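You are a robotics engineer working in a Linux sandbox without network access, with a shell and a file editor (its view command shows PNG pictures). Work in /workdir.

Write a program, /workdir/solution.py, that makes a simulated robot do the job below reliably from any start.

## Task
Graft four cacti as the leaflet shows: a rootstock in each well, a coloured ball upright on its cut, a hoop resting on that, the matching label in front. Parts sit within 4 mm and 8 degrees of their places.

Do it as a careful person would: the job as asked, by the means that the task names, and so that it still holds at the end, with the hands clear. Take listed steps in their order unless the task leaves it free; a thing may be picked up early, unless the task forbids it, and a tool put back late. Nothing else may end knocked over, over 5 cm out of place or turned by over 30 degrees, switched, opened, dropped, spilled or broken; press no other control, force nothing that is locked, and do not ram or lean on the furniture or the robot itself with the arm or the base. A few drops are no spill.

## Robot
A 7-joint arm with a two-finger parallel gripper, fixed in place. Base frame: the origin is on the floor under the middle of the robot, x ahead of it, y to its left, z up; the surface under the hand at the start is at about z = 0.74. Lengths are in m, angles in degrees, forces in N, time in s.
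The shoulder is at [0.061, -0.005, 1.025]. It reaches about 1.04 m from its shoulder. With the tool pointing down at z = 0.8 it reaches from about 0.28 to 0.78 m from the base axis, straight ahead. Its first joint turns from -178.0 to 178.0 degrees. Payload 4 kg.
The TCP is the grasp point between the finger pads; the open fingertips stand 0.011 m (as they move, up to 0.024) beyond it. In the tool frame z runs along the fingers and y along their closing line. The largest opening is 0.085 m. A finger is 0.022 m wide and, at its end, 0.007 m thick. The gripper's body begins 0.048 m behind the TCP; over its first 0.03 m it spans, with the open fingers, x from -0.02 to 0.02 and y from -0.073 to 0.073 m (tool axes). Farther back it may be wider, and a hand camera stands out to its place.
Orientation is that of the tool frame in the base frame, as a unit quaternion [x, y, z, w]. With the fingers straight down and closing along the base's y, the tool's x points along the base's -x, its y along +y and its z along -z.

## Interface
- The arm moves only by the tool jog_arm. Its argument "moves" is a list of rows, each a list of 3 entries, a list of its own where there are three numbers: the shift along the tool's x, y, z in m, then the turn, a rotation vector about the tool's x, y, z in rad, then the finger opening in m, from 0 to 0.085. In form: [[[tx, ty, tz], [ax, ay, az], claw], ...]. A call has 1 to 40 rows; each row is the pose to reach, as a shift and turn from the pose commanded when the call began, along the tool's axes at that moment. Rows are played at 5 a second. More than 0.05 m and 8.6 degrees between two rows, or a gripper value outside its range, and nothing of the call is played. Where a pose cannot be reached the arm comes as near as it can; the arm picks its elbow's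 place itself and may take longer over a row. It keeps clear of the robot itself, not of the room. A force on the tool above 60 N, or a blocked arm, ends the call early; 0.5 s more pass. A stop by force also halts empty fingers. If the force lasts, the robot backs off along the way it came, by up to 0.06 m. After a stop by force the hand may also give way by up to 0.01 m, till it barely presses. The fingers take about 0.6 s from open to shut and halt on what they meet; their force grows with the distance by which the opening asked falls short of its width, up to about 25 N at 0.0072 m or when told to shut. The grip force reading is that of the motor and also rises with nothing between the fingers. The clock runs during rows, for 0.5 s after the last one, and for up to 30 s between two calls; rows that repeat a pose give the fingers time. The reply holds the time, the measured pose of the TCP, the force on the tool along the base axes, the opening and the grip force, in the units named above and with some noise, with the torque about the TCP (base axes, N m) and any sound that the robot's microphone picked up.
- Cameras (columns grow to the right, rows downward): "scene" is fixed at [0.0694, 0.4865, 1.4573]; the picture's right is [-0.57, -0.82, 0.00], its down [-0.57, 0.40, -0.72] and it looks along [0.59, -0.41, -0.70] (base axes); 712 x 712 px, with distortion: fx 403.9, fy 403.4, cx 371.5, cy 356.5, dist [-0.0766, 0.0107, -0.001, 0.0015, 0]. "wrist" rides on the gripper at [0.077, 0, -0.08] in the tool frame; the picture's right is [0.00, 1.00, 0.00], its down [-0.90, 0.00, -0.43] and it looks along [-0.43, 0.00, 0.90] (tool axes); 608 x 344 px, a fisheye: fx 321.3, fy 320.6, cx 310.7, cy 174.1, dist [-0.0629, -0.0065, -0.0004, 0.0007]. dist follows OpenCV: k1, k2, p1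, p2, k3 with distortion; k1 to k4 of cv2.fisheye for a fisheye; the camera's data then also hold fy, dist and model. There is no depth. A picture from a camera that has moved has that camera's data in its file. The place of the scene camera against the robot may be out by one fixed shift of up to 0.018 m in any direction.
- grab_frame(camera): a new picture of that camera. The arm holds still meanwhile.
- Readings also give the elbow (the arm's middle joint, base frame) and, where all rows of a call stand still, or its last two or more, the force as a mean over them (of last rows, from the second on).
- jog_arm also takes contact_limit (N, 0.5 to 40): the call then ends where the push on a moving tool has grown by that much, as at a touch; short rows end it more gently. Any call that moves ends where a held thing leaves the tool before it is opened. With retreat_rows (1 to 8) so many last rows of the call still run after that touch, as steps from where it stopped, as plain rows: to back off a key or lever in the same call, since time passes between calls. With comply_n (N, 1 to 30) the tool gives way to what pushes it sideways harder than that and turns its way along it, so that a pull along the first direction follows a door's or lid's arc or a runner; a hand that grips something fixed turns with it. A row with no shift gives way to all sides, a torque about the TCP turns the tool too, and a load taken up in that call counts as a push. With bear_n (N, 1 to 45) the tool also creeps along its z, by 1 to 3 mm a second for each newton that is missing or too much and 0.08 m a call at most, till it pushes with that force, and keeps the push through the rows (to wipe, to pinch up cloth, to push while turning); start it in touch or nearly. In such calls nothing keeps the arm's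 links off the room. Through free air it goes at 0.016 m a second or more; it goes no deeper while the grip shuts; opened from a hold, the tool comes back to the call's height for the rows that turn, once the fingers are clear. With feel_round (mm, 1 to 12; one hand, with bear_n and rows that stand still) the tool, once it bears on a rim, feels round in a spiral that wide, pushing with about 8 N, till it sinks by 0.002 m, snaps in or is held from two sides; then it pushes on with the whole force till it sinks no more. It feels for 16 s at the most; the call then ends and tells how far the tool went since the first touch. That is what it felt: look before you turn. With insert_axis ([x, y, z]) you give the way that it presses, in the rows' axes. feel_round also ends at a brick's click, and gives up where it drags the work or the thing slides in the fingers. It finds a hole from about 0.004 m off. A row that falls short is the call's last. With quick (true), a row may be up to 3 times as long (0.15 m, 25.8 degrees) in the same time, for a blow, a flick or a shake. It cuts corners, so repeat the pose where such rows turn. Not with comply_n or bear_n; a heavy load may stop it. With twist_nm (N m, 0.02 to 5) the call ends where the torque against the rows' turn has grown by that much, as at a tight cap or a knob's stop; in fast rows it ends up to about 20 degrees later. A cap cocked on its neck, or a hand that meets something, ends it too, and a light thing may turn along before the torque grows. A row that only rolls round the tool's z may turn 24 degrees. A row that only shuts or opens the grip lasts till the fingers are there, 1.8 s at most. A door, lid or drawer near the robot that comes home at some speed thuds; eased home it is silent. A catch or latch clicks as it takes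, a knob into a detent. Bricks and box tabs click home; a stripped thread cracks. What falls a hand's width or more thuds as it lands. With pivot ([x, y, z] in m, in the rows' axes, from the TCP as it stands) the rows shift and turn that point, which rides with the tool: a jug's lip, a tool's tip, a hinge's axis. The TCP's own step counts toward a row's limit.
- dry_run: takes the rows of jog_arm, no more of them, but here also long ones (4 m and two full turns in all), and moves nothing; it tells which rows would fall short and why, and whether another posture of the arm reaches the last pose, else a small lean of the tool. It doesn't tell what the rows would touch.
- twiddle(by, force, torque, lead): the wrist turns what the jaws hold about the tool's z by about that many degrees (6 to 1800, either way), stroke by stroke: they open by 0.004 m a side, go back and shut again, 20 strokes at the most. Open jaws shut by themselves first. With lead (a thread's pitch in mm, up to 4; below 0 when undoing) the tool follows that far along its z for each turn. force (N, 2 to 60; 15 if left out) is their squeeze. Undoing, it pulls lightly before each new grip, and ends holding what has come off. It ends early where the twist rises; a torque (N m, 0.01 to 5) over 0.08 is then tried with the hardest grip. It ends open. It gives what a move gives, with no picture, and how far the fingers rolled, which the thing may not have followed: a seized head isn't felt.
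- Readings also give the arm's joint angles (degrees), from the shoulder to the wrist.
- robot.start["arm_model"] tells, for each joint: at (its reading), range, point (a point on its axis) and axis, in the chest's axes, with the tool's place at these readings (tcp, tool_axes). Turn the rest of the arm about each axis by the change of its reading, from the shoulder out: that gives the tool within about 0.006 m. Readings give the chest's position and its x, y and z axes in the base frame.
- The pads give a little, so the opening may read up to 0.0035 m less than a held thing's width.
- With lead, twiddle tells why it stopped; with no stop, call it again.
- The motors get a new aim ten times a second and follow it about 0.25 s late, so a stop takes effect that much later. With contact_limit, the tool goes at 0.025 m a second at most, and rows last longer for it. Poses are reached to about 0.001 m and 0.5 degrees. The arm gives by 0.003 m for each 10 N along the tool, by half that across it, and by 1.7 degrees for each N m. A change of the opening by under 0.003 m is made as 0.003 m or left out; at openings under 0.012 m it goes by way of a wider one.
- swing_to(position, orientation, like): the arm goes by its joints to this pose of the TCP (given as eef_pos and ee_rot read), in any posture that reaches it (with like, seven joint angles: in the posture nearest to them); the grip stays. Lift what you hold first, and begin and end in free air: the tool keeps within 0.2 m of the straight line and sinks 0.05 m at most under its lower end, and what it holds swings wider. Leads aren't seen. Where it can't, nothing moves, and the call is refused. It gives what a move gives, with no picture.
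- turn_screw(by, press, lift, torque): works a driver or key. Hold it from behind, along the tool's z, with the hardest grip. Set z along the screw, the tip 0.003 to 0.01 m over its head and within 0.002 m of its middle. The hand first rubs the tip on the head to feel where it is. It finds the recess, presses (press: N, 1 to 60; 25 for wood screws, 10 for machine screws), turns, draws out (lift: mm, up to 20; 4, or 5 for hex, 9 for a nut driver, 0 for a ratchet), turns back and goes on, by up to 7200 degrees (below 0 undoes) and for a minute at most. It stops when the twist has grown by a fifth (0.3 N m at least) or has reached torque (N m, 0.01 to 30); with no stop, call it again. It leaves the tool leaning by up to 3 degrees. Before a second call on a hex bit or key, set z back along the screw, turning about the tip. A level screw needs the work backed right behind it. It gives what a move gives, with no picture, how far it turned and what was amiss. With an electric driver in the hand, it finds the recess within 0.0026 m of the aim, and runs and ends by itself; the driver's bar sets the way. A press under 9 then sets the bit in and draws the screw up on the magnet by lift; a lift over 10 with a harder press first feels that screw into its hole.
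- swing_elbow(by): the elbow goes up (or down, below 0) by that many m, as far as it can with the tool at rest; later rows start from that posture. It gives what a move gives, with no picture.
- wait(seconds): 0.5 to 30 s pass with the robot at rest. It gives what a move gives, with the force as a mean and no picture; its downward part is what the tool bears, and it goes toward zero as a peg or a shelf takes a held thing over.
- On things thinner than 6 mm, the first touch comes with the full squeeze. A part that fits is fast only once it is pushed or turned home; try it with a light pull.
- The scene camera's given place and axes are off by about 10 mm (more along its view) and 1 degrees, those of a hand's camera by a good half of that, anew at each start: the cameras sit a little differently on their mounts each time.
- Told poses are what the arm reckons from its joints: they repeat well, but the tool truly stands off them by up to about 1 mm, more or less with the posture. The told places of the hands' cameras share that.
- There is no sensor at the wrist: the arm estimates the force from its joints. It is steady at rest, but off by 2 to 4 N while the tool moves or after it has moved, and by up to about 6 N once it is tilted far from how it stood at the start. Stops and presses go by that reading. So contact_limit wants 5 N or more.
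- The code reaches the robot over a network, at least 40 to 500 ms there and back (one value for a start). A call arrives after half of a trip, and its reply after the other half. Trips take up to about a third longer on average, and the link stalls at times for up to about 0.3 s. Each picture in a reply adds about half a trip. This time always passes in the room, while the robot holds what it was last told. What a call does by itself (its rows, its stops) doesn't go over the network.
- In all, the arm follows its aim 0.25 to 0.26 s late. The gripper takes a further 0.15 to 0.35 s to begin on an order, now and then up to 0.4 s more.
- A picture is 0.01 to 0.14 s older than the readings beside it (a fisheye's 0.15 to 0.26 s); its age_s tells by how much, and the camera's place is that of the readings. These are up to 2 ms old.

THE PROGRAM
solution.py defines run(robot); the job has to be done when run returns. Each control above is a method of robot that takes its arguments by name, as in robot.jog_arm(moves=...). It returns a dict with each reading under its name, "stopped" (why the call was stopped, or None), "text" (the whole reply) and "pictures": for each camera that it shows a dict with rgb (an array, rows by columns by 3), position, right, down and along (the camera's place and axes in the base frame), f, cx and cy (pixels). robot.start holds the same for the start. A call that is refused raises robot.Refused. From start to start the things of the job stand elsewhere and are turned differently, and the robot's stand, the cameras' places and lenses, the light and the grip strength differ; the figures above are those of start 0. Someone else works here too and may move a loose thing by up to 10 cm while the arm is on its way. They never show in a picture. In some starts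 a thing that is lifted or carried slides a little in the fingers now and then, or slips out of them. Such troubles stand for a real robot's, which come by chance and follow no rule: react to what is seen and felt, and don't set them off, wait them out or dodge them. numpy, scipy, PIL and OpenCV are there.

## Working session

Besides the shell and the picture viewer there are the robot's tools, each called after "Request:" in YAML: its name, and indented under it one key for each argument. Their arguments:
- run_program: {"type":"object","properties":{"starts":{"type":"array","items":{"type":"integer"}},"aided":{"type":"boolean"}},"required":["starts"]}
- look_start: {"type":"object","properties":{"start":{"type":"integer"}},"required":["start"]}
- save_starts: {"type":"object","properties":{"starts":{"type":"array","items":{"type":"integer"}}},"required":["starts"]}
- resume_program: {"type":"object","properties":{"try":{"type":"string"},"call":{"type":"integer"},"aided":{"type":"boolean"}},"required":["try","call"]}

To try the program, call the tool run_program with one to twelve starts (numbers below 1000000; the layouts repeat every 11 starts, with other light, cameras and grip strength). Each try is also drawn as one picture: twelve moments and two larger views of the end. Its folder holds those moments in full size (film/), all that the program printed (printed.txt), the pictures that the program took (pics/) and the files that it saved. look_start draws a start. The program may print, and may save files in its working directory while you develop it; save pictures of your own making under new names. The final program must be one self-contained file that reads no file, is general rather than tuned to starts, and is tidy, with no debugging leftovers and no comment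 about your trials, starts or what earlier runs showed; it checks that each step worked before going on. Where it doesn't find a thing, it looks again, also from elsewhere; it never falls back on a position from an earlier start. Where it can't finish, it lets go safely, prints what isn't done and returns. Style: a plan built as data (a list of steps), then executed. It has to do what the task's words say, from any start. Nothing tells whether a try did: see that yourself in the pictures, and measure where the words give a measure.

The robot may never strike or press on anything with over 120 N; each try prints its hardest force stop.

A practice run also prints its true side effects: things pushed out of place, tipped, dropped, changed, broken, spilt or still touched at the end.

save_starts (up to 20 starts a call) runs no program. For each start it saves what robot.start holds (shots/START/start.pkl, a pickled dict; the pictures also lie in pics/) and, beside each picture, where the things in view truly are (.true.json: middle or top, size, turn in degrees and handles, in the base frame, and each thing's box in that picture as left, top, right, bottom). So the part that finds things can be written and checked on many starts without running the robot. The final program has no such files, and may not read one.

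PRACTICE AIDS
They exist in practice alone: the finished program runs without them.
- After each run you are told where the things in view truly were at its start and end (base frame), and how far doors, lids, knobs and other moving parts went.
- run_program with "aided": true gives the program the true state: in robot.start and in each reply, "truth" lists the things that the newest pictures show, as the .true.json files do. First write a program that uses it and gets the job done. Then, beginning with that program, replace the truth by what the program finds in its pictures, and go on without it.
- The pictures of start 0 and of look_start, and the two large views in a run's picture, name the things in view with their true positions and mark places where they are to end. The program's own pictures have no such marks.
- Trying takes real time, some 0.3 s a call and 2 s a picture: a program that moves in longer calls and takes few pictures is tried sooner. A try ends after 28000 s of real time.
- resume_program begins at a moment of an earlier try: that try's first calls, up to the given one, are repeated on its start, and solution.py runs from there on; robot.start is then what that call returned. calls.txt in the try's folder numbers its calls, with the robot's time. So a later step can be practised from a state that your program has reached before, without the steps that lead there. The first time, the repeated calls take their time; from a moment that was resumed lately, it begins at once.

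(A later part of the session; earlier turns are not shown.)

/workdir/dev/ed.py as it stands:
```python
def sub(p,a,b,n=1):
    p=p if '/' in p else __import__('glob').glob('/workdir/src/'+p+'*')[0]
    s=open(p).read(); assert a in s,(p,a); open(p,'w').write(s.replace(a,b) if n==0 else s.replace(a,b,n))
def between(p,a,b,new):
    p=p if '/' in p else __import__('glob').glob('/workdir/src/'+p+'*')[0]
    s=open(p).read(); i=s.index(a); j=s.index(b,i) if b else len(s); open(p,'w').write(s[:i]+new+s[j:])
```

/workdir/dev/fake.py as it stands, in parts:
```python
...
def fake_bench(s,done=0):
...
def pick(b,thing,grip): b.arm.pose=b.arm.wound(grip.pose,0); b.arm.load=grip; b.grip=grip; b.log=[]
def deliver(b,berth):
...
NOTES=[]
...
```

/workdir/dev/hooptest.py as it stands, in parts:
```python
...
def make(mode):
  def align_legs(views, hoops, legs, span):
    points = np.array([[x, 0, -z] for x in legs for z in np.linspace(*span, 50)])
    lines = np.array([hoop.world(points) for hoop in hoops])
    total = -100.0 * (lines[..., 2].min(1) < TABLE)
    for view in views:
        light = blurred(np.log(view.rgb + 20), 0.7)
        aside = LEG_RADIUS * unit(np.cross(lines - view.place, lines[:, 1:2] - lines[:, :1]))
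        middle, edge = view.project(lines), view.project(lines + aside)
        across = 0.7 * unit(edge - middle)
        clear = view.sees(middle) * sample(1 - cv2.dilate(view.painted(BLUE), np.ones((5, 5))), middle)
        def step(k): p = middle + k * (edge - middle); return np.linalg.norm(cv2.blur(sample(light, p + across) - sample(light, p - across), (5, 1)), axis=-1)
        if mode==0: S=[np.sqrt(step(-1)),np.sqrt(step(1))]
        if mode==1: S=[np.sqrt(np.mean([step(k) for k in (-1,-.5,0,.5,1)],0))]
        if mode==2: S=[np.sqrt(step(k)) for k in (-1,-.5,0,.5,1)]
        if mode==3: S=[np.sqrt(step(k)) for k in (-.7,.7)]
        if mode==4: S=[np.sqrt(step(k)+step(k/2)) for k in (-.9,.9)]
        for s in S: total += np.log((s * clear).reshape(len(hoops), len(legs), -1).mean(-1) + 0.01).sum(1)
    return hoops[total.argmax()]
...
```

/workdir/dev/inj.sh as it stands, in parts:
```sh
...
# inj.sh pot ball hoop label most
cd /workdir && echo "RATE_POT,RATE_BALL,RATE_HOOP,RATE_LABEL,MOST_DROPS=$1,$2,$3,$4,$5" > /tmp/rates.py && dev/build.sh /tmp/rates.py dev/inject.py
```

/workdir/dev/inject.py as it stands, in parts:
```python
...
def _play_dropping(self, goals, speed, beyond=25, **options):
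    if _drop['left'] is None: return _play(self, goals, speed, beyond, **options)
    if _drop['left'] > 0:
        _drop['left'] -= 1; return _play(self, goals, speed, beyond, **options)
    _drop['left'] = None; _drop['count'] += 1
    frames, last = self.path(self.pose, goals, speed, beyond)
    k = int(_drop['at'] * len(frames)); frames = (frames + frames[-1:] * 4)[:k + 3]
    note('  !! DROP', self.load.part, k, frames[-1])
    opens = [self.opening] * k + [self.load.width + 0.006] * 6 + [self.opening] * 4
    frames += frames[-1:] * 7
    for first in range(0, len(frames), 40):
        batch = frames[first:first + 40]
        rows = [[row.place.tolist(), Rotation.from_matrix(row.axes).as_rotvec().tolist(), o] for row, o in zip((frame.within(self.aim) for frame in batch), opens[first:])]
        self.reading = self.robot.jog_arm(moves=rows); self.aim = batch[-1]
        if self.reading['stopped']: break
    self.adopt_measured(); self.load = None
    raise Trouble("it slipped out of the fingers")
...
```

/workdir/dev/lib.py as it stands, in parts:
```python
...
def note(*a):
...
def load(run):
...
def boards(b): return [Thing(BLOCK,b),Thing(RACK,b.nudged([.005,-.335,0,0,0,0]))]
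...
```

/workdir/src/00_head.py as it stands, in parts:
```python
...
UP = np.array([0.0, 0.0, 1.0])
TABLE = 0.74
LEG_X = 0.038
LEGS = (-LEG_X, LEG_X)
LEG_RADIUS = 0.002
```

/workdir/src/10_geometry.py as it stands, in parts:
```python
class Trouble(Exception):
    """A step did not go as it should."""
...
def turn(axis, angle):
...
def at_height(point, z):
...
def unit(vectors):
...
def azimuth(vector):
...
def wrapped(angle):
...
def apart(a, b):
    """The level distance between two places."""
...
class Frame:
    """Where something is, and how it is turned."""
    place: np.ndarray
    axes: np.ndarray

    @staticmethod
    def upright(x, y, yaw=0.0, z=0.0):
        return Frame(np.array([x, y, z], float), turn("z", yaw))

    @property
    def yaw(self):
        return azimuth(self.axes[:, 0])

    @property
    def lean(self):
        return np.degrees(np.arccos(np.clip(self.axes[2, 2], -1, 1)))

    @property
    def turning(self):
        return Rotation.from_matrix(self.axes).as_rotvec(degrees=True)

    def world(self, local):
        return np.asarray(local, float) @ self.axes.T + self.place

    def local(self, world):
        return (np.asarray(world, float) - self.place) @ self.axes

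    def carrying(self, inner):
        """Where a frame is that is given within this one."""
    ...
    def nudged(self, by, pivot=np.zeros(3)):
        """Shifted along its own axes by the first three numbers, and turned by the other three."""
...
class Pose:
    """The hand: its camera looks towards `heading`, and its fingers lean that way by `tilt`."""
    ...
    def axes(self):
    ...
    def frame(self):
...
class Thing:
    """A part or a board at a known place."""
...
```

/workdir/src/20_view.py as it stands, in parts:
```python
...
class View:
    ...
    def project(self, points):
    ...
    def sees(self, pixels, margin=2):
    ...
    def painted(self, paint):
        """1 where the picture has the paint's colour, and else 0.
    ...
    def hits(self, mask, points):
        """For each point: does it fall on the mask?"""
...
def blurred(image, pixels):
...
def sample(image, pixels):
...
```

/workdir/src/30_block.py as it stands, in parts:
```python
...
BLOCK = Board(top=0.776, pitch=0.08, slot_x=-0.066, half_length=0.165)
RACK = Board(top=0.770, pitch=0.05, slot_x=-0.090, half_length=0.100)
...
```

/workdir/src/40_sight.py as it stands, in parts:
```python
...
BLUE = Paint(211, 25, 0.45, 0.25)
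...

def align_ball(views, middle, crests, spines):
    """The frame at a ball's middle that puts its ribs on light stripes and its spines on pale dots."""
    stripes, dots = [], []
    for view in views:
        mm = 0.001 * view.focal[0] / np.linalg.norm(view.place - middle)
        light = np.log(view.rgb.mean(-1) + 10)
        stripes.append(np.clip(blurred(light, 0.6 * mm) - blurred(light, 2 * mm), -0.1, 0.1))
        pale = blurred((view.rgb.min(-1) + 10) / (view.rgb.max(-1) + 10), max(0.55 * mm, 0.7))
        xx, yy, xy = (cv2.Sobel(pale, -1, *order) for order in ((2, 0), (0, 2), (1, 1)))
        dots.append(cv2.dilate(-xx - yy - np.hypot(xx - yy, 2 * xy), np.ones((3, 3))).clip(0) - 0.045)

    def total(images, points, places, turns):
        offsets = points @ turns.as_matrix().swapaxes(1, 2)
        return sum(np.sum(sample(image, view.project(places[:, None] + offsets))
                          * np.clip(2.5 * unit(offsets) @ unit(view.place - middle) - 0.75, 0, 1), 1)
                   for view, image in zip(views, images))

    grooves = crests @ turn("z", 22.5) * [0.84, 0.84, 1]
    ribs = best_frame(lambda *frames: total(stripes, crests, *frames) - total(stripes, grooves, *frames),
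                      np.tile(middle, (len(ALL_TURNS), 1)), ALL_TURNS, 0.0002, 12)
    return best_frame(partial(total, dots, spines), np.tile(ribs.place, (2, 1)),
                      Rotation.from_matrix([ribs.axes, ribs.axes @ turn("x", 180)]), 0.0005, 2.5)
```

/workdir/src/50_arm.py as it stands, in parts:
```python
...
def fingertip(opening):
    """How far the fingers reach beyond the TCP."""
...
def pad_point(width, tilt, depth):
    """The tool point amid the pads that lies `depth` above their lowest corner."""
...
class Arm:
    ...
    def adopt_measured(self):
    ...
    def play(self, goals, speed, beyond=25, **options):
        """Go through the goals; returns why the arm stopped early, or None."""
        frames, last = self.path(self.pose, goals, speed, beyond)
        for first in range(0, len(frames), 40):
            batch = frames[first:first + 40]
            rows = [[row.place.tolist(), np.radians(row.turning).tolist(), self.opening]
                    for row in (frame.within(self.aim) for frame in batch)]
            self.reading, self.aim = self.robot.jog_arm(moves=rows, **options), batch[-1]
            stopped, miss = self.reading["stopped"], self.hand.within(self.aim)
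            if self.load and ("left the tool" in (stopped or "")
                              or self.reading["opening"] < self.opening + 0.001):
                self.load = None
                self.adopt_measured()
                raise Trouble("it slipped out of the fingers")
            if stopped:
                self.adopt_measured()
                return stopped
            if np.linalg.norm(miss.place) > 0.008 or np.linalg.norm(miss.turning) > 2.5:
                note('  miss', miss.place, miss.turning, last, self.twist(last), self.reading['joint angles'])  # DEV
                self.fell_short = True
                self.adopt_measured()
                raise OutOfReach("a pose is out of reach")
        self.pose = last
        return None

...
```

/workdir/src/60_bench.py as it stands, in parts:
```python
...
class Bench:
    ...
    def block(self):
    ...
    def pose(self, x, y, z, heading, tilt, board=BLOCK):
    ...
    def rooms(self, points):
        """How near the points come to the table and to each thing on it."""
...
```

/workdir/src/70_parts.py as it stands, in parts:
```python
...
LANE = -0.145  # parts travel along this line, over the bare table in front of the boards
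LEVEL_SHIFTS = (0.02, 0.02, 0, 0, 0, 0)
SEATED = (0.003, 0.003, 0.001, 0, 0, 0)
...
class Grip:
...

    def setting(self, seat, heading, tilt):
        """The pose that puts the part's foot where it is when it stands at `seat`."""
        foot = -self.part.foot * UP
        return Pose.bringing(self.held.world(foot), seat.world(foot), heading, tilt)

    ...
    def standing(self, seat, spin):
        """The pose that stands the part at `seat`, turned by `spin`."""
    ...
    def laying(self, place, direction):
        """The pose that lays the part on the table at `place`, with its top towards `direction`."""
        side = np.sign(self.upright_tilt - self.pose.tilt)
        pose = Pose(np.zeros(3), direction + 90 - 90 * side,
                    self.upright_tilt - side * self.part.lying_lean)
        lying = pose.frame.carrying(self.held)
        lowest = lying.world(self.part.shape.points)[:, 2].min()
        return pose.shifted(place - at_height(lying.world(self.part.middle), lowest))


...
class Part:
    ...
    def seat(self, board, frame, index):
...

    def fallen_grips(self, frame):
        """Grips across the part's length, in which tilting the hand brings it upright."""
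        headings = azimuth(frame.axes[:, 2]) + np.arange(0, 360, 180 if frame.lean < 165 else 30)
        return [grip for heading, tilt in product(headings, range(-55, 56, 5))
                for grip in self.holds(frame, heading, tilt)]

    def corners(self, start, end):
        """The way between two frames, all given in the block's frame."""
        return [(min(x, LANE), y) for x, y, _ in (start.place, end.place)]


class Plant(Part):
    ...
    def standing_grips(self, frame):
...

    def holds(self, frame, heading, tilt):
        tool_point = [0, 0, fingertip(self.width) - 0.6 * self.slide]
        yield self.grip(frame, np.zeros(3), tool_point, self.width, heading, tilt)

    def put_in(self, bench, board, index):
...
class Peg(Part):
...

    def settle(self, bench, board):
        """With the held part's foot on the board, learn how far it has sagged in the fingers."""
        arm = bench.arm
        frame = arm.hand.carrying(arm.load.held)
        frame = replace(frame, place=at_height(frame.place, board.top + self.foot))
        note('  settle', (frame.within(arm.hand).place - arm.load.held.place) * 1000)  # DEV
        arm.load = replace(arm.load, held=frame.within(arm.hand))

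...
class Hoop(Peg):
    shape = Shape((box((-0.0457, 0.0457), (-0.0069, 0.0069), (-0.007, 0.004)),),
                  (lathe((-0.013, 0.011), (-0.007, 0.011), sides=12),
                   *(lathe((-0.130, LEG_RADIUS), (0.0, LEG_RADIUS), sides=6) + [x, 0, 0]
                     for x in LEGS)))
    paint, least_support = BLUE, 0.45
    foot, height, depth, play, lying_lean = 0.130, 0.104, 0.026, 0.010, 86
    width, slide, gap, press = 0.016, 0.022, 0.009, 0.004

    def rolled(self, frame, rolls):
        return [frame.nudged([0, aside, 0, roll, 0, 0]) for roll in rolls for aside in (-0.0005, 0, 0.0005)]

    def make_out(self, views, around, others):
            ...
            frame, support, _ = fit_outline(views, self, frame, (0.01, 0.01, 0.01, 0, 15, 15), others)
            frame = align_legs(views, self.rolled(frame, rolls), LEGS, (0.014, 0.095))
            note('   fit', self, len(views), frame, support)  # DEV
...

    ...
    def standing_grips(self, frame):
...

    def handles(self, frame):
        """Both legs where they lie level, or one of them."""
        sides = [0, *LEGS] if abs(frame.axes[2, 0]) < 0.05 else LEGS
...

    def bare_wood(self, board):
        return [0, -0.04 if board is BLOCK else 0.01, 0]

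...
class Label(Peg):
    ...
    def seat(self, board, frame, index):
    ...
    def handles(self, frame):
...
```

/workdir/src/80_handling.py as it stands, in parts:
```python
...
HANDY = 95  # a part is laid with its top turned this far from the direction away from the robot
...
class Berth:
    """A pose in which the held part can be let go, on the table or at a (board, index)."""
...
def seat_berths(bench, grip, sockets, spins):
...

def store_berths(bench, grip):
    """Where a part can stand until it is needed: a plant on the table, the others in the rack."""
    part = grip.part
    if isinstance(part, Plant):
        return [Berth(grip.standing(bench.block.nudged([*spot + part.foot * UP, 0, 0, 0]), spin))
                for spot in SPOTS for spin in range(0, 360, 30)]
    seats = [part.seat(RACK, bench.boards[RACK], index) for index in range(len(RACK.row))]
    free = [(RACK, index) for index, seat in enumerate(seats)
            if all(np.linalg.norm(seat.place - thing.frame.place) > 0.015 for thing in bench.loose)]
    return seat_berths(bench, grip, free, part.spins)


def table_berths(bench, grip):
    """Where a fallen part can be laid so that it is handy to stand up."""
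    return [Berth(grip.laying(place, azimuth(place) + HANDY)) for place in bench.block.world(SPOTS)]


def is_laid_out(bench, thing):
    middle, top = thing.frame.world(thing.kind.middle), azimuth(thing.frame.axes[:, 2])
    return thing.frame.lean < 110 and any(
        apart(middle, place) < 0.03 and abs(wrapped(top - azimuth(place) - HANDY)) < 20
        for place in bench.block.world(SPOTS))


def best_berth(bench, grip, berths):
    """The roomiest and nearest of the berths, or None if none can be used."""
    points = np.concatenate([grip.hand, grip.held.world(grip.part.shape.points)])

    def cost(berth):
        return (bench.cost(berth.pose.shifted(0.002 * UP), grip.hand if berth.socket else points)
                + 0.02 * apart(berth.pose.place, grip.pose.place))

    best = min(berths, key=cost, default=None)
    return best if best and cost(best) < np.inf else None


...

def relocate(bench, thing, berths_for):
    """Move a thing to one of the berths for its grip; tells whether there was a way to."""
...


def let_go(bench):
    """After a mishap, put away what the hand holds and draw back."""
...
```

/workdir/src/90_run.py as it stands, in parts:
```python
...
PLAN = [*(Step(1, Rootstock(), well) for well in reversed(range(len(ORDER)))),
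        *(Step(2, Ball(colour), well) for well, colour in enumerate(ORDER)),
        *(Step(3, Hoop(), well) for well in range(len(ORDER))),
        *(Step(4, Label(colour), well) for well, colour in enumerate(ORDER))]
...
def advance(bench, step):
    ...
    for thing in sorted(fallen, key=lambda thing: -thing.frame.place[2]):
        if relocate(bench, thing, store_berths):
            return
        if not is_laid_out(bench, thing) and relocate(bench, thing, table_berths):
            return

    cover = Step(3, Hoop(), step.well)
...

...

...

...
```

```bash
cd /workdir && export OMP_NUM_THREADS=1; cat > /tmp/e.py <<'E'
exec(open('/workdir/dev/ed.py').read())
between('40','def align_legs','def align_ball','''def align_legs(views, hoops, legs, span, bands=((-1,), (1,))):
    """Of several frames of a hoop, the one in which a span of the legs lies on the sharpest edges.

    Edges are sought in each of the bands, which are given in radii across a leg.
    """
    points = np.array([[x, 0, -z] for x in legs for z in np.linspace(*span, 50)])
    lines = np.array([hoop.world(points) for hoop in hoops])
    scores = np.where(lines[..., 2].min(1) > TABLE, 0.0, -np.inf)
    for view in views:
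        light = blurred(np.log(view.rgb + 20), 0.7)
        aside = LEG_RADIUS * unit(np.cross(lines - view.place, lines[:, 1:2] - lines[:, :1]))
        middle = view.project(lines)
        radius = view.project(lines + aside) - middle
        clear = view.sees(middle) & ~view.hits(cv2.dilate(view.painted(BLUE), np.ones((5, 5))), lines)

        def edge(across):
            before, after = (sample(light, middle + across * radius + side * unit(radius))
                             for side in (-0.7, 0.7))
            return np.linalg.norm(cv2.blur(after - before, (5, 1)), axis=-1) * clear

        for band in bands:
            strength = np.sqrt(np.mean([edge(across) for across in band], 0))
            scores += np.log(strength.reshape(len(hoops), len(legs), -1).mean(-1) + 0.01).sum(1)
    return hoops[scores.argmax()]


''')
sub('70','''LEGS, (0.014, 0.095))''','''LEGS, (0.014, 0.095),
                               bands=[np.linspace(-1, 1, 5)])''')
sub('70','0.026, 0.010, 86','0.026, 0.010, 90')
between('70','    def fallen_grips','    def corners','''    def fallen_grips(self, frame):
        """Grips across the part's length and, where its shape allows, in other directions."""
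        headings = azimuth(frame.axes[:, 2]) + np.arange(0, 360, 30)
        return [grip for heading in headings
                for handle in self.handles(abs(turn("z", heading)[:, 1] @ frame.axes))
                for tilt in range(-55, 56, 5) for grip in self.holds(frame, *handle, heading, tilt)]

''')
sub('70','''    def holds(self, frame, heading, tilt):
        tool_point = [0, 0, fingertip(self.width) - 0.6 * self.slide]
        yield self.grip(frame, np.zeros(3), tool_point, self.width, heading, tilt)
''','''    def handles(self, closing):
        """The points and widths at which fingers that close along `closing` can take the part."""
        return [(np.zeros(3), self.width)]

    def holds(self, frame, point, width, heading, tilt):
        yield self.grip(frame, point, [0, 0, fingertip(width) - 0.6 * self.slide], width, heading, tilt)
''')
sub('70','''    def corners(self, start, end):
        return []
''','''    def handles(self, closing):
        return super().handles(closing) if closing[2] < SQUARE else []

    def corners(self, start, end):
        return []
''')
between('70','''    def holds(self, frame, heading, tilt):
        for point''','    def settle','''    def holds(self, frame, point, width, heading, tilt):
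        heights = frame.world(point)[2] - np.array([TABLE, RACK.top, BLOCK.top])
        for depth in set(np.minimum(0.8 * heights[heights > 0], 0.008)):
            yield self.grip(frame, point, pad_point(width, tilt, depth), width, heading, tilt,
                            grazing=depth < 0.003)

''')
between('70','''    def handles(self, frame):
        """Both''','    def bare_wood','''    def handles(self, closing):
        """Both legs, one leg, or the bar beside the pad."""
        x, y, z = closing
        if x > 0.998:
            yield from (([0, 0, down], 2 * (LEG_X + LEG_RADIUS)) for down in (-0.05, -0.065))
        if z < SQUARE:
            yield from (([leg, 0, down], 2 * LEG_RADIUS) for leg in LEGS for down in (-0.05, -0.065))
        if max(y, z) > 0.9:
            yield from (([side, 0, -0.0015], 0.014 if y > z else 0.012) for side in (-0.024, 0.024))

''')
between('70','''    def handles(self, frame):
        on_edge''','    def bare_wood','''    def handles(self, closing):
        """The head or the stake by its faces or its edges, or the whole by its ends."""
        x, y, z = closing
        if z < SQUARE:
            yield from (([0, 0, down], 0.002 if x > 0.8 else y * width)
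                        for down, width in ((0.0, 0.034), (-0.035, 0.012)))
        if z > 0.97:
            yield [0, 0, -0.02], 0.063 * z

''')
sub('70','''LEVEL_SHIFTS =''','''SQUARE = 0.05  # fingers that close along a part's length by less than this can bring it upright
LEVEL_SHIFTS =''')
between('70','''    @property
    def doubt''','    def setting','''    @property
    def is_square(self):
        return abs(self.held.axes[1, 2]) < SQUARE

    @property
    def doubt(self):
        """The cost of a grip that is shallow, by one leg, or awkward to bring upright."""
        return (0.008 * self.grazing + 0.01 * (self.point[0] in LEGS)
                + 2e-6 * self.is_square * self.upright_tilt ** 2)

''')
sub('70','''        lying = pose.frame.carrying(self.held)
''','''        return self.resting(place, pose)

    def resting(self, place, pose):
        """The pose, shifted till the part rests on the table at `place`."""
        lying = pose.frame.carrying(self.held)
''')
sub('70','''        pose = Pose(np.zeros(3), direction + 90 - 90 * side,
                    self.upright_tilt - side * self.part.lying_lean)
        return self.resting(place, pose)''','''        tilt = self.upright_tilt - side * self.part.lying_lean
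        return self.resting(place, Pose(place, direction + 90 - 90 * side, tilt))''')
between('80','def store_berths','def best_berth','''def store_berths(bench, grip):
    """Where a part can stand until it is needed: a plant on the table, the others in the rack."""
    part = grip.part
    if not grip.is_square:
        return []
    if isinstance(part, Plant):
        return [Berth(grip.standing(bench.block.nudged([*spot + part.foot * UP, 0, 0, 0]), spin))
                for spot in SPOTS for spin in range(0, 360, 30)]
    seats = [part.seat(RACK, bench.boards[RACK], index) for index in range(len(RACK.row))]
    free = [(RACK, index) for index, seat in enumerate(seats)
            if all(np.linalg.norm(seat.place - thing.frame.place) > 0.015 for thing in bench.loose)]
    return seat_berths(bench, grip, free, part.spins)


def lying_berths(bench, grip):
    """Where a fallen part can be laid so that it is handy to stand up."""
    return [Berth(grip.laying(place, azimuth(place) + HANDY))
            for place in bench.block.world(SPOTS) if grip.is_square]


def open_berths(bench, grip):
    """Where a part can be put down as it is, with room all round."""
    return [Berth(grip.resting(place, grip.pose)) for place in bench.block.world(SPOTS)]


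def remedies(bench, thing):
    """The kinds of berths that bring a fallen or hemmed-in thing nearer to its seat, best first."""
    middle, top = thing.frame.world(thing.kind.middle), azimuth(thing.frame.axes[:, 2])
    in_the_open = any(apart(middle, place) < 0.03 for place in bench.block.world(SPOTS))
    handy = thing.frame.lean < 110 and abs(wrapped(top - azimuth(middle) - HANDY)) < 20
    return [store_berths, lying_berths, open_berths][:3 - in_the_open - (in_the_open and handy)]


''')
sub('90','''        if relocate(bench, thing, store_berths):
            return
        if not is_laid_out(bench, thing) and relocate(bench, thing, table_berths):
            return
''','''        if relocate(bench, thing, *remedies(bench, thing)):
            return
''')
between('80','def relocate','def let_go','''def relocate(bench, thing, *choices):
    """Move a thing to a berth from the first choice that has one; tells whether there was a way to."""
    part = thing.kind
    grips = part.standing_grips(thing.frame) if thing.stands else part.fallen_grips(thing.frame)
    costs = np.array([bench.cost(grip.pose, grip.hand) + grip.doubt for grip in grips])
    grips = [grips[index] for index in np.argsort(costs)[:np.isfinite(costs).sum()]]
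    loose, bench.loose = bench.loose, [other for other in bench.loose if other is not thing]
    for berths_for, grip in product(choices, grips):
        berth = best_berth(bench, grip, berths_for(bench, grip))
        if berth:
            note('  relocate', part, thing.frame, grip.pose, grip.width, berths_for.__name__, berth.pose, berth.socket[1:])  # DEV
            pick(bench, thing, grip)
            deliver(bench, berth)
            return True
    note('  no way', part, thing.frame, len(grips))  # DEV
    bench.loose = loose
    return False


''')
sub('50','''            self.reading, self.aim = self.robot.jog_arm(moves=rows, **options), batch[-1]
''','''            try:
                self.reading, self.aim = self.robot.jog_arm(moves=rows, **options), batch[-1]
            except self.robot.Refused as refusal:
                self.adopt_measured()
                raise Trouble(f"a move was refused ({refusal})") from refusal
''')
sub('dev/inject.py','[self.load.width + 0.006]','[min(self.load.width + 0.006, 0.085)]')
E
python3 /tmp/e.py; cat > dev/fallplan.py <<'E'
# offline: random fallen parts, is there a way?
exec(open('/workdir/dev/lib.py').read()); exec(open('/workdir/dev/fake.py').read())
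import time,collections
def job(a):
    name,seed=a; dice=np.random.default_rng(seed); s=[0,2,3,4,6,7,8,9,10,1,5][seed%11]
    done={'pot':0,'ball':4,'hoop':8,'label':12}[name]+dice.integers(4 if s not in(1,5) else 1); b=fake_bench(s,done); part=PLAN[done].part
    b.loose.remove(min((t for t in b.loose if t.kind==part),key=lambda t:apart(t.frame.place,b.block.place)))
    while True:
        lo,hi={'pot':((-.15,-.2),(.15,.4)),'ball':((-.24,-.2),(.1,.45))}.get(name,((-.22,-.5),(.08,.2))); x,y=dice.uniform(lo,hi)
        lean=dice.choice([52,70,89,102,129,180]) if name=='ball' else part.lying_lean
        f=Frame(np.zeros(3),turn('z',dice.uniform(0,360))@turn('x' if name=='hoop' else 'y',lean))
        for level in (TABLE,RACK.top,BLOCK.top):
            g=Frame(b.block.world([x,y,level])-at_height(f.world(part.middle),f.world(part.shape.points)[:,2].min()),f.axes)
            if b.rooms(g.world(part.shape.points)).min()>-1e-4: break
        else: continue
        if level==TABLE or b.rooms(b.block.world([[x,y,level-.002]]))[1:3].min()<0: break
    t=Thing(part,g); b.loose.append(t); seq=''; t0=time.time()
    for i in range(4):
        if not relocate(b,t,*remedies(b,t)): seq+='X'; break
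        k=[n for n in NOTES if 'relocate' in n[0]][-1][5][0]; seq+=k
        if k=='s': break
        t=Thing(part,b.berth.pose.frame.carrying(b.grip.held)); b.loose.append(t)
    return seq,time.time()-t0,'L%d done%d (%.3f %.3f) z%.3f lean%d top%.0f'%(s,done,x,y,level,lean,wrapped(azimuth(g.axes[:,2])-b.block.yaw))
import multiprocessing as mp
with mp.Pool(2) as pool:
    for name in sys.argv[2:]:
        R=pool.map(job,[(name,i) for i in range(int(sys.argv[1]))],1); print(name,collections.Counter(r[0] for r in R),'%.0fs'%max(r[1] for r in R),*[r[0]+' '+r[2] for r in R if r[0][-1]!='s'],sep='\n  ',flush=True)
E
time python3 dev/fallplan.py 44 pot ball hoop label
```

```text
pot
  Counter({'s': 32, 'ls': 8, 'X': 4})
  1s
  X L4 done3 (-0.079 0.281) z0.740 lean84 top-158
  X L7 done2 (0.092 0.109) z0.740 lean84 top99
  X L5 done0 (0.084 0.164) z0.740 lean84 top-104
  X L1 done0 (0.121 -0.159) z0.740 lean84 top-117
ball
  Counter({'ls': 20, 's': 13, 'ols': 5, 'os': 5, 'X': 1})
  4s
  X L0 done4 (-0.070 0.191) z0.740 lean52 top23
hoop
  Counter({'s': 25, 'ls': 18, 'X': 1})
  4s
  X L1 done8 (-0.011 -0.434) z0.770 lean90 top-98
label
  Counter({'ls': 26, 's': 6, 'lX': 6, 'os': 3, 'X': 2, 'ols': 1})
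  2s
  X L10 done14 (0.076 -0.277) z0.740 lean90 top-72
  lX L0 done12 (-0.070 -0.079) z0.776 lean90 top23
  X L3 done15 (0.037 0.068) z0.776 lean90 top104
  lX L2 done12 (-0.028 -0.410) z0.770 lean90 top95
  lX L7 done12 (-0.126 -0.415) z0.740 lean90 top112
  lX L2 done12 (0.042 -0.330) z0.770 lean90 top-72
  lX L3 done12 (-0.191 -0.499) z0.740 lean90 top173
  lX L7 done12 (-0.145 0.004) z0.740 lean90 top-136
real	1m51.800s
user	3m39.246s
sys	0m0.194s
```

```bash
cd /workdir && wc -l src/*.py && cat src/00_head.py src/10_geometry.py src/20_view.py
```

```text
   24 src/00_head.py
  187 src/10_geometry.py
  100 src/20_view.py
  135 src/30_block.py
  190 src/40_sight.py
  186 src/50_arm.py
  174 src/60_bench.py
  419 src/70_parts.py
  151 src/80_handling.py
  148 src/85_stock.py
   86 src/90_run.py
 1800 total
"""Graft a row of four cacti: rootstocks, balls, hoops and labels, in the leaflet's order.

Lengths are in m and angles in degrees. The frames of the block and the rack have
x towards the back of the table, y to the left along the row and z as in the base frame.
"""
from collections import Counter
from contextlib import suppress
from dataclasses import dataclass, replace
from functools import cached_property, lru_cache, partial
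from itertools import product

import cv2
import numpy as np
from scipy import ndimage
from scipy.optimize import least_squares
from scipy.spatial import ConvexHull
from scipy.spatial.transform import Rotation

ORDER = ("red", "yellow", "pink", "orange")  # the leaflet's row, from left to right
UP = np.array([0.0, 0.0, 1.0])
TABLE = 0.74
LEG_X = 0.038
LEGS = (-LEG_X, LEG_X)
LEG_RADIUS = 0.002


class Trouble(Exception):
    """A step did not go as it should."""


class OutOfReach(Trouble):
    """The arm fell short of a pose."""


# ---------------------------------------------------------------- geometry

def rotation(vector):
    return cv2.Rodrigues(np.radians(np.array(vector, float)))[0]


def turn(axis, angle):
    return rotation([angle * (axis == name) for name in "xyz"])


def at_height(point, z):
    return np.array([point[0], point[1], z])


def unit(vectors):
    return vectors / (np.linalg.norm(vectors, axis=-1, keepdims=True) + 1e-12)


def azimuth(vector):
    return np.degrees(np.arctan2(vector[1], vector[0]))


def wrapped(angle):
    return (angle + 180) % 360 - 180


def apart(a, b):
    """The level distance between two places."""
    return np.linalg.norm((a - b)[:2])


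def peak_offset(before, peak, after):
    """Where the parabola through three neighbouring values has its top."""
    return np.clip(0.5 * (before - after) / np.minimum(before - 2 * peak + after, -1e-9), -1, 1)


@dataclass(frozen=True)
class Frame:
    """Where something is, and how it is turned."""
    place: np.ndarray
    axes: np.ndarray

    @staticmethod
    def upright(x, y, yaw=0.0, z=0.0):
        return Frame(np.array([x, y, z], float), turn("z", yaw))

    @property
    def yaw(self):
        return azimuth(self.axes[:, 0])

    @property
    def lean(self):
        return np.degrees(np.arccos(np.clip(self.axes[2, 2], -1, 1)))

    @property
    def turning(self):
        return Rotation.from_matrix(self.axes).as_rotvec(degrees=True)

    def world(self, local):
        return np.asarray(local, float) @ self.axes.T + self.place

    def local(self, world):
        return (np.asarray(world, float) - self.place) @ self.axes

    def carrying(self, inner):
        """Where a frame is that is given within this one."""
        return Frame(self.world(inner.place), self.axes @ inner.axes)

    def within(self, outer):
        """This frame as it is given within another."""
        return Frame(outer.local(self.place), outer.axes.T @ self.axes)

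    def nudged(self, by, pivot=np.zeros(3)):
        """Shifted along its own axes by the first three numbers, and turned by the other three."""
        axes = rotation(by[3:])
        return self.carrying(Frame(pivot - axes @ pivot + by[:3], axes))


@dataclass(frozen=True)
class Pose:
    """The hand: its camera looks towards `heading`, and its fingers lean that way by `tilt`."""
    place: np.ndarray
    heading: float
    tilt: float = 0.0
    roll: float = 0.0

    @staticmethod
    def of(frame):
        axis = np.cross(frame.axes[:, 2], UP)
        leaning = unit(axis) * (180 - frame.lean)
        heading = azimuth(rotation(-leaning) @ frame.axes[:, 1]) - 90
        roll, nod, _ = leaning @ turn("z", heading)
        return Pose(frame.place, heading, -nod, roll)

    @cached_property
    def axes(self):
        return turn("z", self.heading) @ rotation([self.roll, -self.tilt, 0]) * [-1, 1, -1]

    @property
    def leaning(self):
        """Tilt and roll as a rotation vector in the base frame."""
        return turn("z", self.heading) @ [self.roll, -self.tilt, 0]

    @property
    def frame(self):
        return Frame(self.place, self.axes)

    def shifted(self, by):
        return replace(self, place=self.place + by)

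    def raised_to(self, z):
        return replace(self, place=at_height(self.place, z))

    @staticmethod
    def bringing(tool_point, target, heading, tilt=0.0):
        """The pose that brings a point given in the tool frame to `target`."""
        pose = Pose(np.asarray(target, float), heading, tilt)
        return pose.shifted(-pose.axes @ np.asarray(tool_point, float))


def box(xs, ys, zs):
    return np.array(list(product(xs, ys, zs)))


def lathe(*rings, sides=36):
    """Points round the z axis on rings given as (height, radius)."""
    angles = np.linspace(0, 2 * np.pi, sides, endpoint=False)
    return np.array([[r * np.cos(a), r * np.sin(a), z] for z, r in rings for a in angles])


def filling(solid, count=60):
    """Points strewn through a convex solid."""
    dice = np.random.default_rng(0)
    first, second = dice.choice(solid, (2, count))
    return first + dice.uniform(0.02, 0.5, (count, 1)) * (second - first)


class Shape:
    """Convex solids, each given by its corners: those that bear a part's colour, and the rest."""
    NEAR = 0.015

    def __init__(self, coloured=(), plain=()):
        self.coloured, self.solids = coloured, (*coloured, *plain)
        self.faces = [np.unique(ConvexHull(s).equations.round(6), axis=0) for s in self.solids]
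        self.points = np.concatenate([*self.solids, *map(filling, self.solids)])
        self.low, self.high = self.points.min(0), self.points.max(0)

    def distance(self, points):
        """How near the nearest of the points is, up to NEAR; below 0 inside."""
        near = points[((points > self.low - self.NEAR) & (points < self.high + self.NEAR)).all(1)]
        return min((near @ faces[:, :3].T + faces[:, 3]).max(1).min(initial=self.NEAR)
                   for faces in self.faces)

    def hides(self, points, eye):
        """For each point: does a solid stand between it and the eye?"""
        hidden = np.zeros(points.shape[:-1], bool)
        for faces in self.faces:
            at_point, at_eye = (p @ faces[:, :3].T + faces[:, 3] + 1e-4 for p in (points, eye))
            crossing = at_point / (at_point - at_eye + 1e-12)
            hidden |= (np.where(at_eye < at_point, crossing, 0).max(-1, initial=0)
                       < np.where(at_eye < at_point, 1, crossing).min(-1, initial=1))
        return hidden


@dataclass(frozen=True, eq=False)
class Thing:
    """A part or a board at a known place."""
    kind: object
    frame: Frame

    @property
    def stands(self):
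        return self.frame.lean < self.kind.most_lean

    def distance(self, points):
        return self.kind.shape.distance(self.frame.local(points))


# ---------------------------------------------------------------- cameras

class View:
    """A picture together with the model of the camera that took it."""

    def __init__(self, picture, mount=np.zeros(6), balance=np.ones(3), boards=()):
        self.rgb = np.minimum(np.asarray(picture["rgb"]) * balance, 255).astype(np.float32)
        self.focal = np.array([picture["f"], picture.get("fy", picture["f"])])
        self.middle = np.array([picture["cx"], picture["cy"]])
        self.dist = np.array(picture.get("dist", np.zeros(5)), float)
        self.fisheye = picture.get("model") == "fisheye"
        axes = np.array([picture["right"], picture["down"], picture["along"]], float).T
        self.told = Frame(np.array(picture["position"]), Rotation.from_matrix(axes).as_matrix())
        self.boards, self.masks = boards, {}
        self.correct(mount)

    def correct(self, mount):
        """Allow for the camera's shift and turn on its mount."""
        camera = self.told.nudged(mount)
        self.place, self.axes = camera.place, camera.axes

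    def project(self, points):
        q = (np.asarray(points, float) - self.place) @ self.axes
        k = self.dist
        if self.fisheye:
            r = np.hypot(q[..., 0], q[..., 1]) + 1e-12
            t = np.minimum(np.arctan2(r, q[..., 2]), 1.6)
            flat = q[..., :2] * (t * np.polyval([*k[3::-1], 1], t * t) / r)[..., None]
        else:
            x, y = np.moveaxis(q[..., :2] / np.maximum(q[..., 2:], 1e-3), -1, 0)
            s = x * x + y * y
            gain = np.polyval([k[4], k[1], k[0], 1], s)
            flat = np.stack([x * gain + 2 * k[2] * x * y + k[3] * (s + 2 * x * x),
                             y * gain + 2 * k[3] * x * y + k[2] * (s + 2 * y * y)], -1)
        return flat * self.focal + self.middle

    def sees(self, pixels, margin=2):
        height, width = self.rgb.shape[:2]
        u, v = pixels[..., 0], pixels[..., 1]
        inside = (u > margin) & (u < width - 1 - margin) & (v > margin) & (v < height - 1 - margin)
        if self.fisheye:
            inside &= np.linalg.norm((pixels - self.middle) / self.focal, axis=-1) < 0.93
        return inside

    def level_map(self, image, xs, ys, z, frame=Frame.upright(0, 0)):
        """An image as it falls on a level plane (rows by ys, columns by xs), and what is seen."""
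        grid = np.stack([*np.meshgrid(xs, ys), np.full((len(ys), len(xs)), z)], -1)
        pixels = self.project(frame.world(grid))
        return sample(image, pixels), self.sees(pixels)

    @cached_property
    def tint(self):
        """Each pixel's hue and saturation as the angle and size of a complex number."""
        smooth = blurred(self.rgb, 0.7)
        return smooth @ np.exp(2j * np.pi / 3 * np.arange(3)) / (smooth.max(-1) + 8)

    def painted(self, paint):
        """1 where the picture has the paint's colour, and else 0.

        Glare drives hues away from red and makes colours paler, nearly as pale as the boards.
        """
        if paint not in self.masks:
            glare = np.clip((self.rgb[..., 0] - 225) / 28, 0, 1)
            off = wrapped(np.angle(self.tint, deg=True) * (1 - 0.25 * glare) - paint.hue)
            palest = paint.palest * (1 - 0.3 * glare * self.clear_of(self.boards))
            self.masks[paint] = np.float32((abs(off) < paint.spread + 4 * glare)
                                           & (abs(self.tint) > palest))
        return self.masks[paint]

    def hits(self, mask, points):
        """For each point: does it fall on the mask?"""
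        pixels = self.project(points)
        columns, rows = np.moveaxis(np.int32(pixels + 0.5) % mask.shape[::-1], -1, 0)
        return self.sees(pixels) & (mask[rows, columns] > 0)

    def hidden(self, points, things):
        """For each point: is it in or behind a board or one of the things?"""
        return np.any([thing.kind.shape.hides(thing.frame.local(points), thing.frame.local(self.place))
                       for thing in (*self.boards, *things)], 0)

    def clear_of(self, things):
        """0 where the things and their fringes show, and else 1."""
        mask = np.ones(self.rgb.shape[:2], np.float32)
        for thing in things:
            for solid in thing.kind.shape.solids:
                pixels = np.int32(self.project(thing.frame.world(solid)) + 0.5)
                cv2.fillConvexPoly(mask, cv2.convexHull(pixels), 0)
        return cv2.erode(mask, np.ones((7, 7)))


def blurred(image, pixels):
    return cv2.GaussianBlur(image, (0, 0), pixels)


def sample(image, pixels):
    pixels = pixels.astype(np.float32)
    return cv2.remap(image, pixels[..., 0], pixels[..., 1], cv2.INTER_LINEAR,
                     borderMode=cv2.BORDER_REPLICATE)
```

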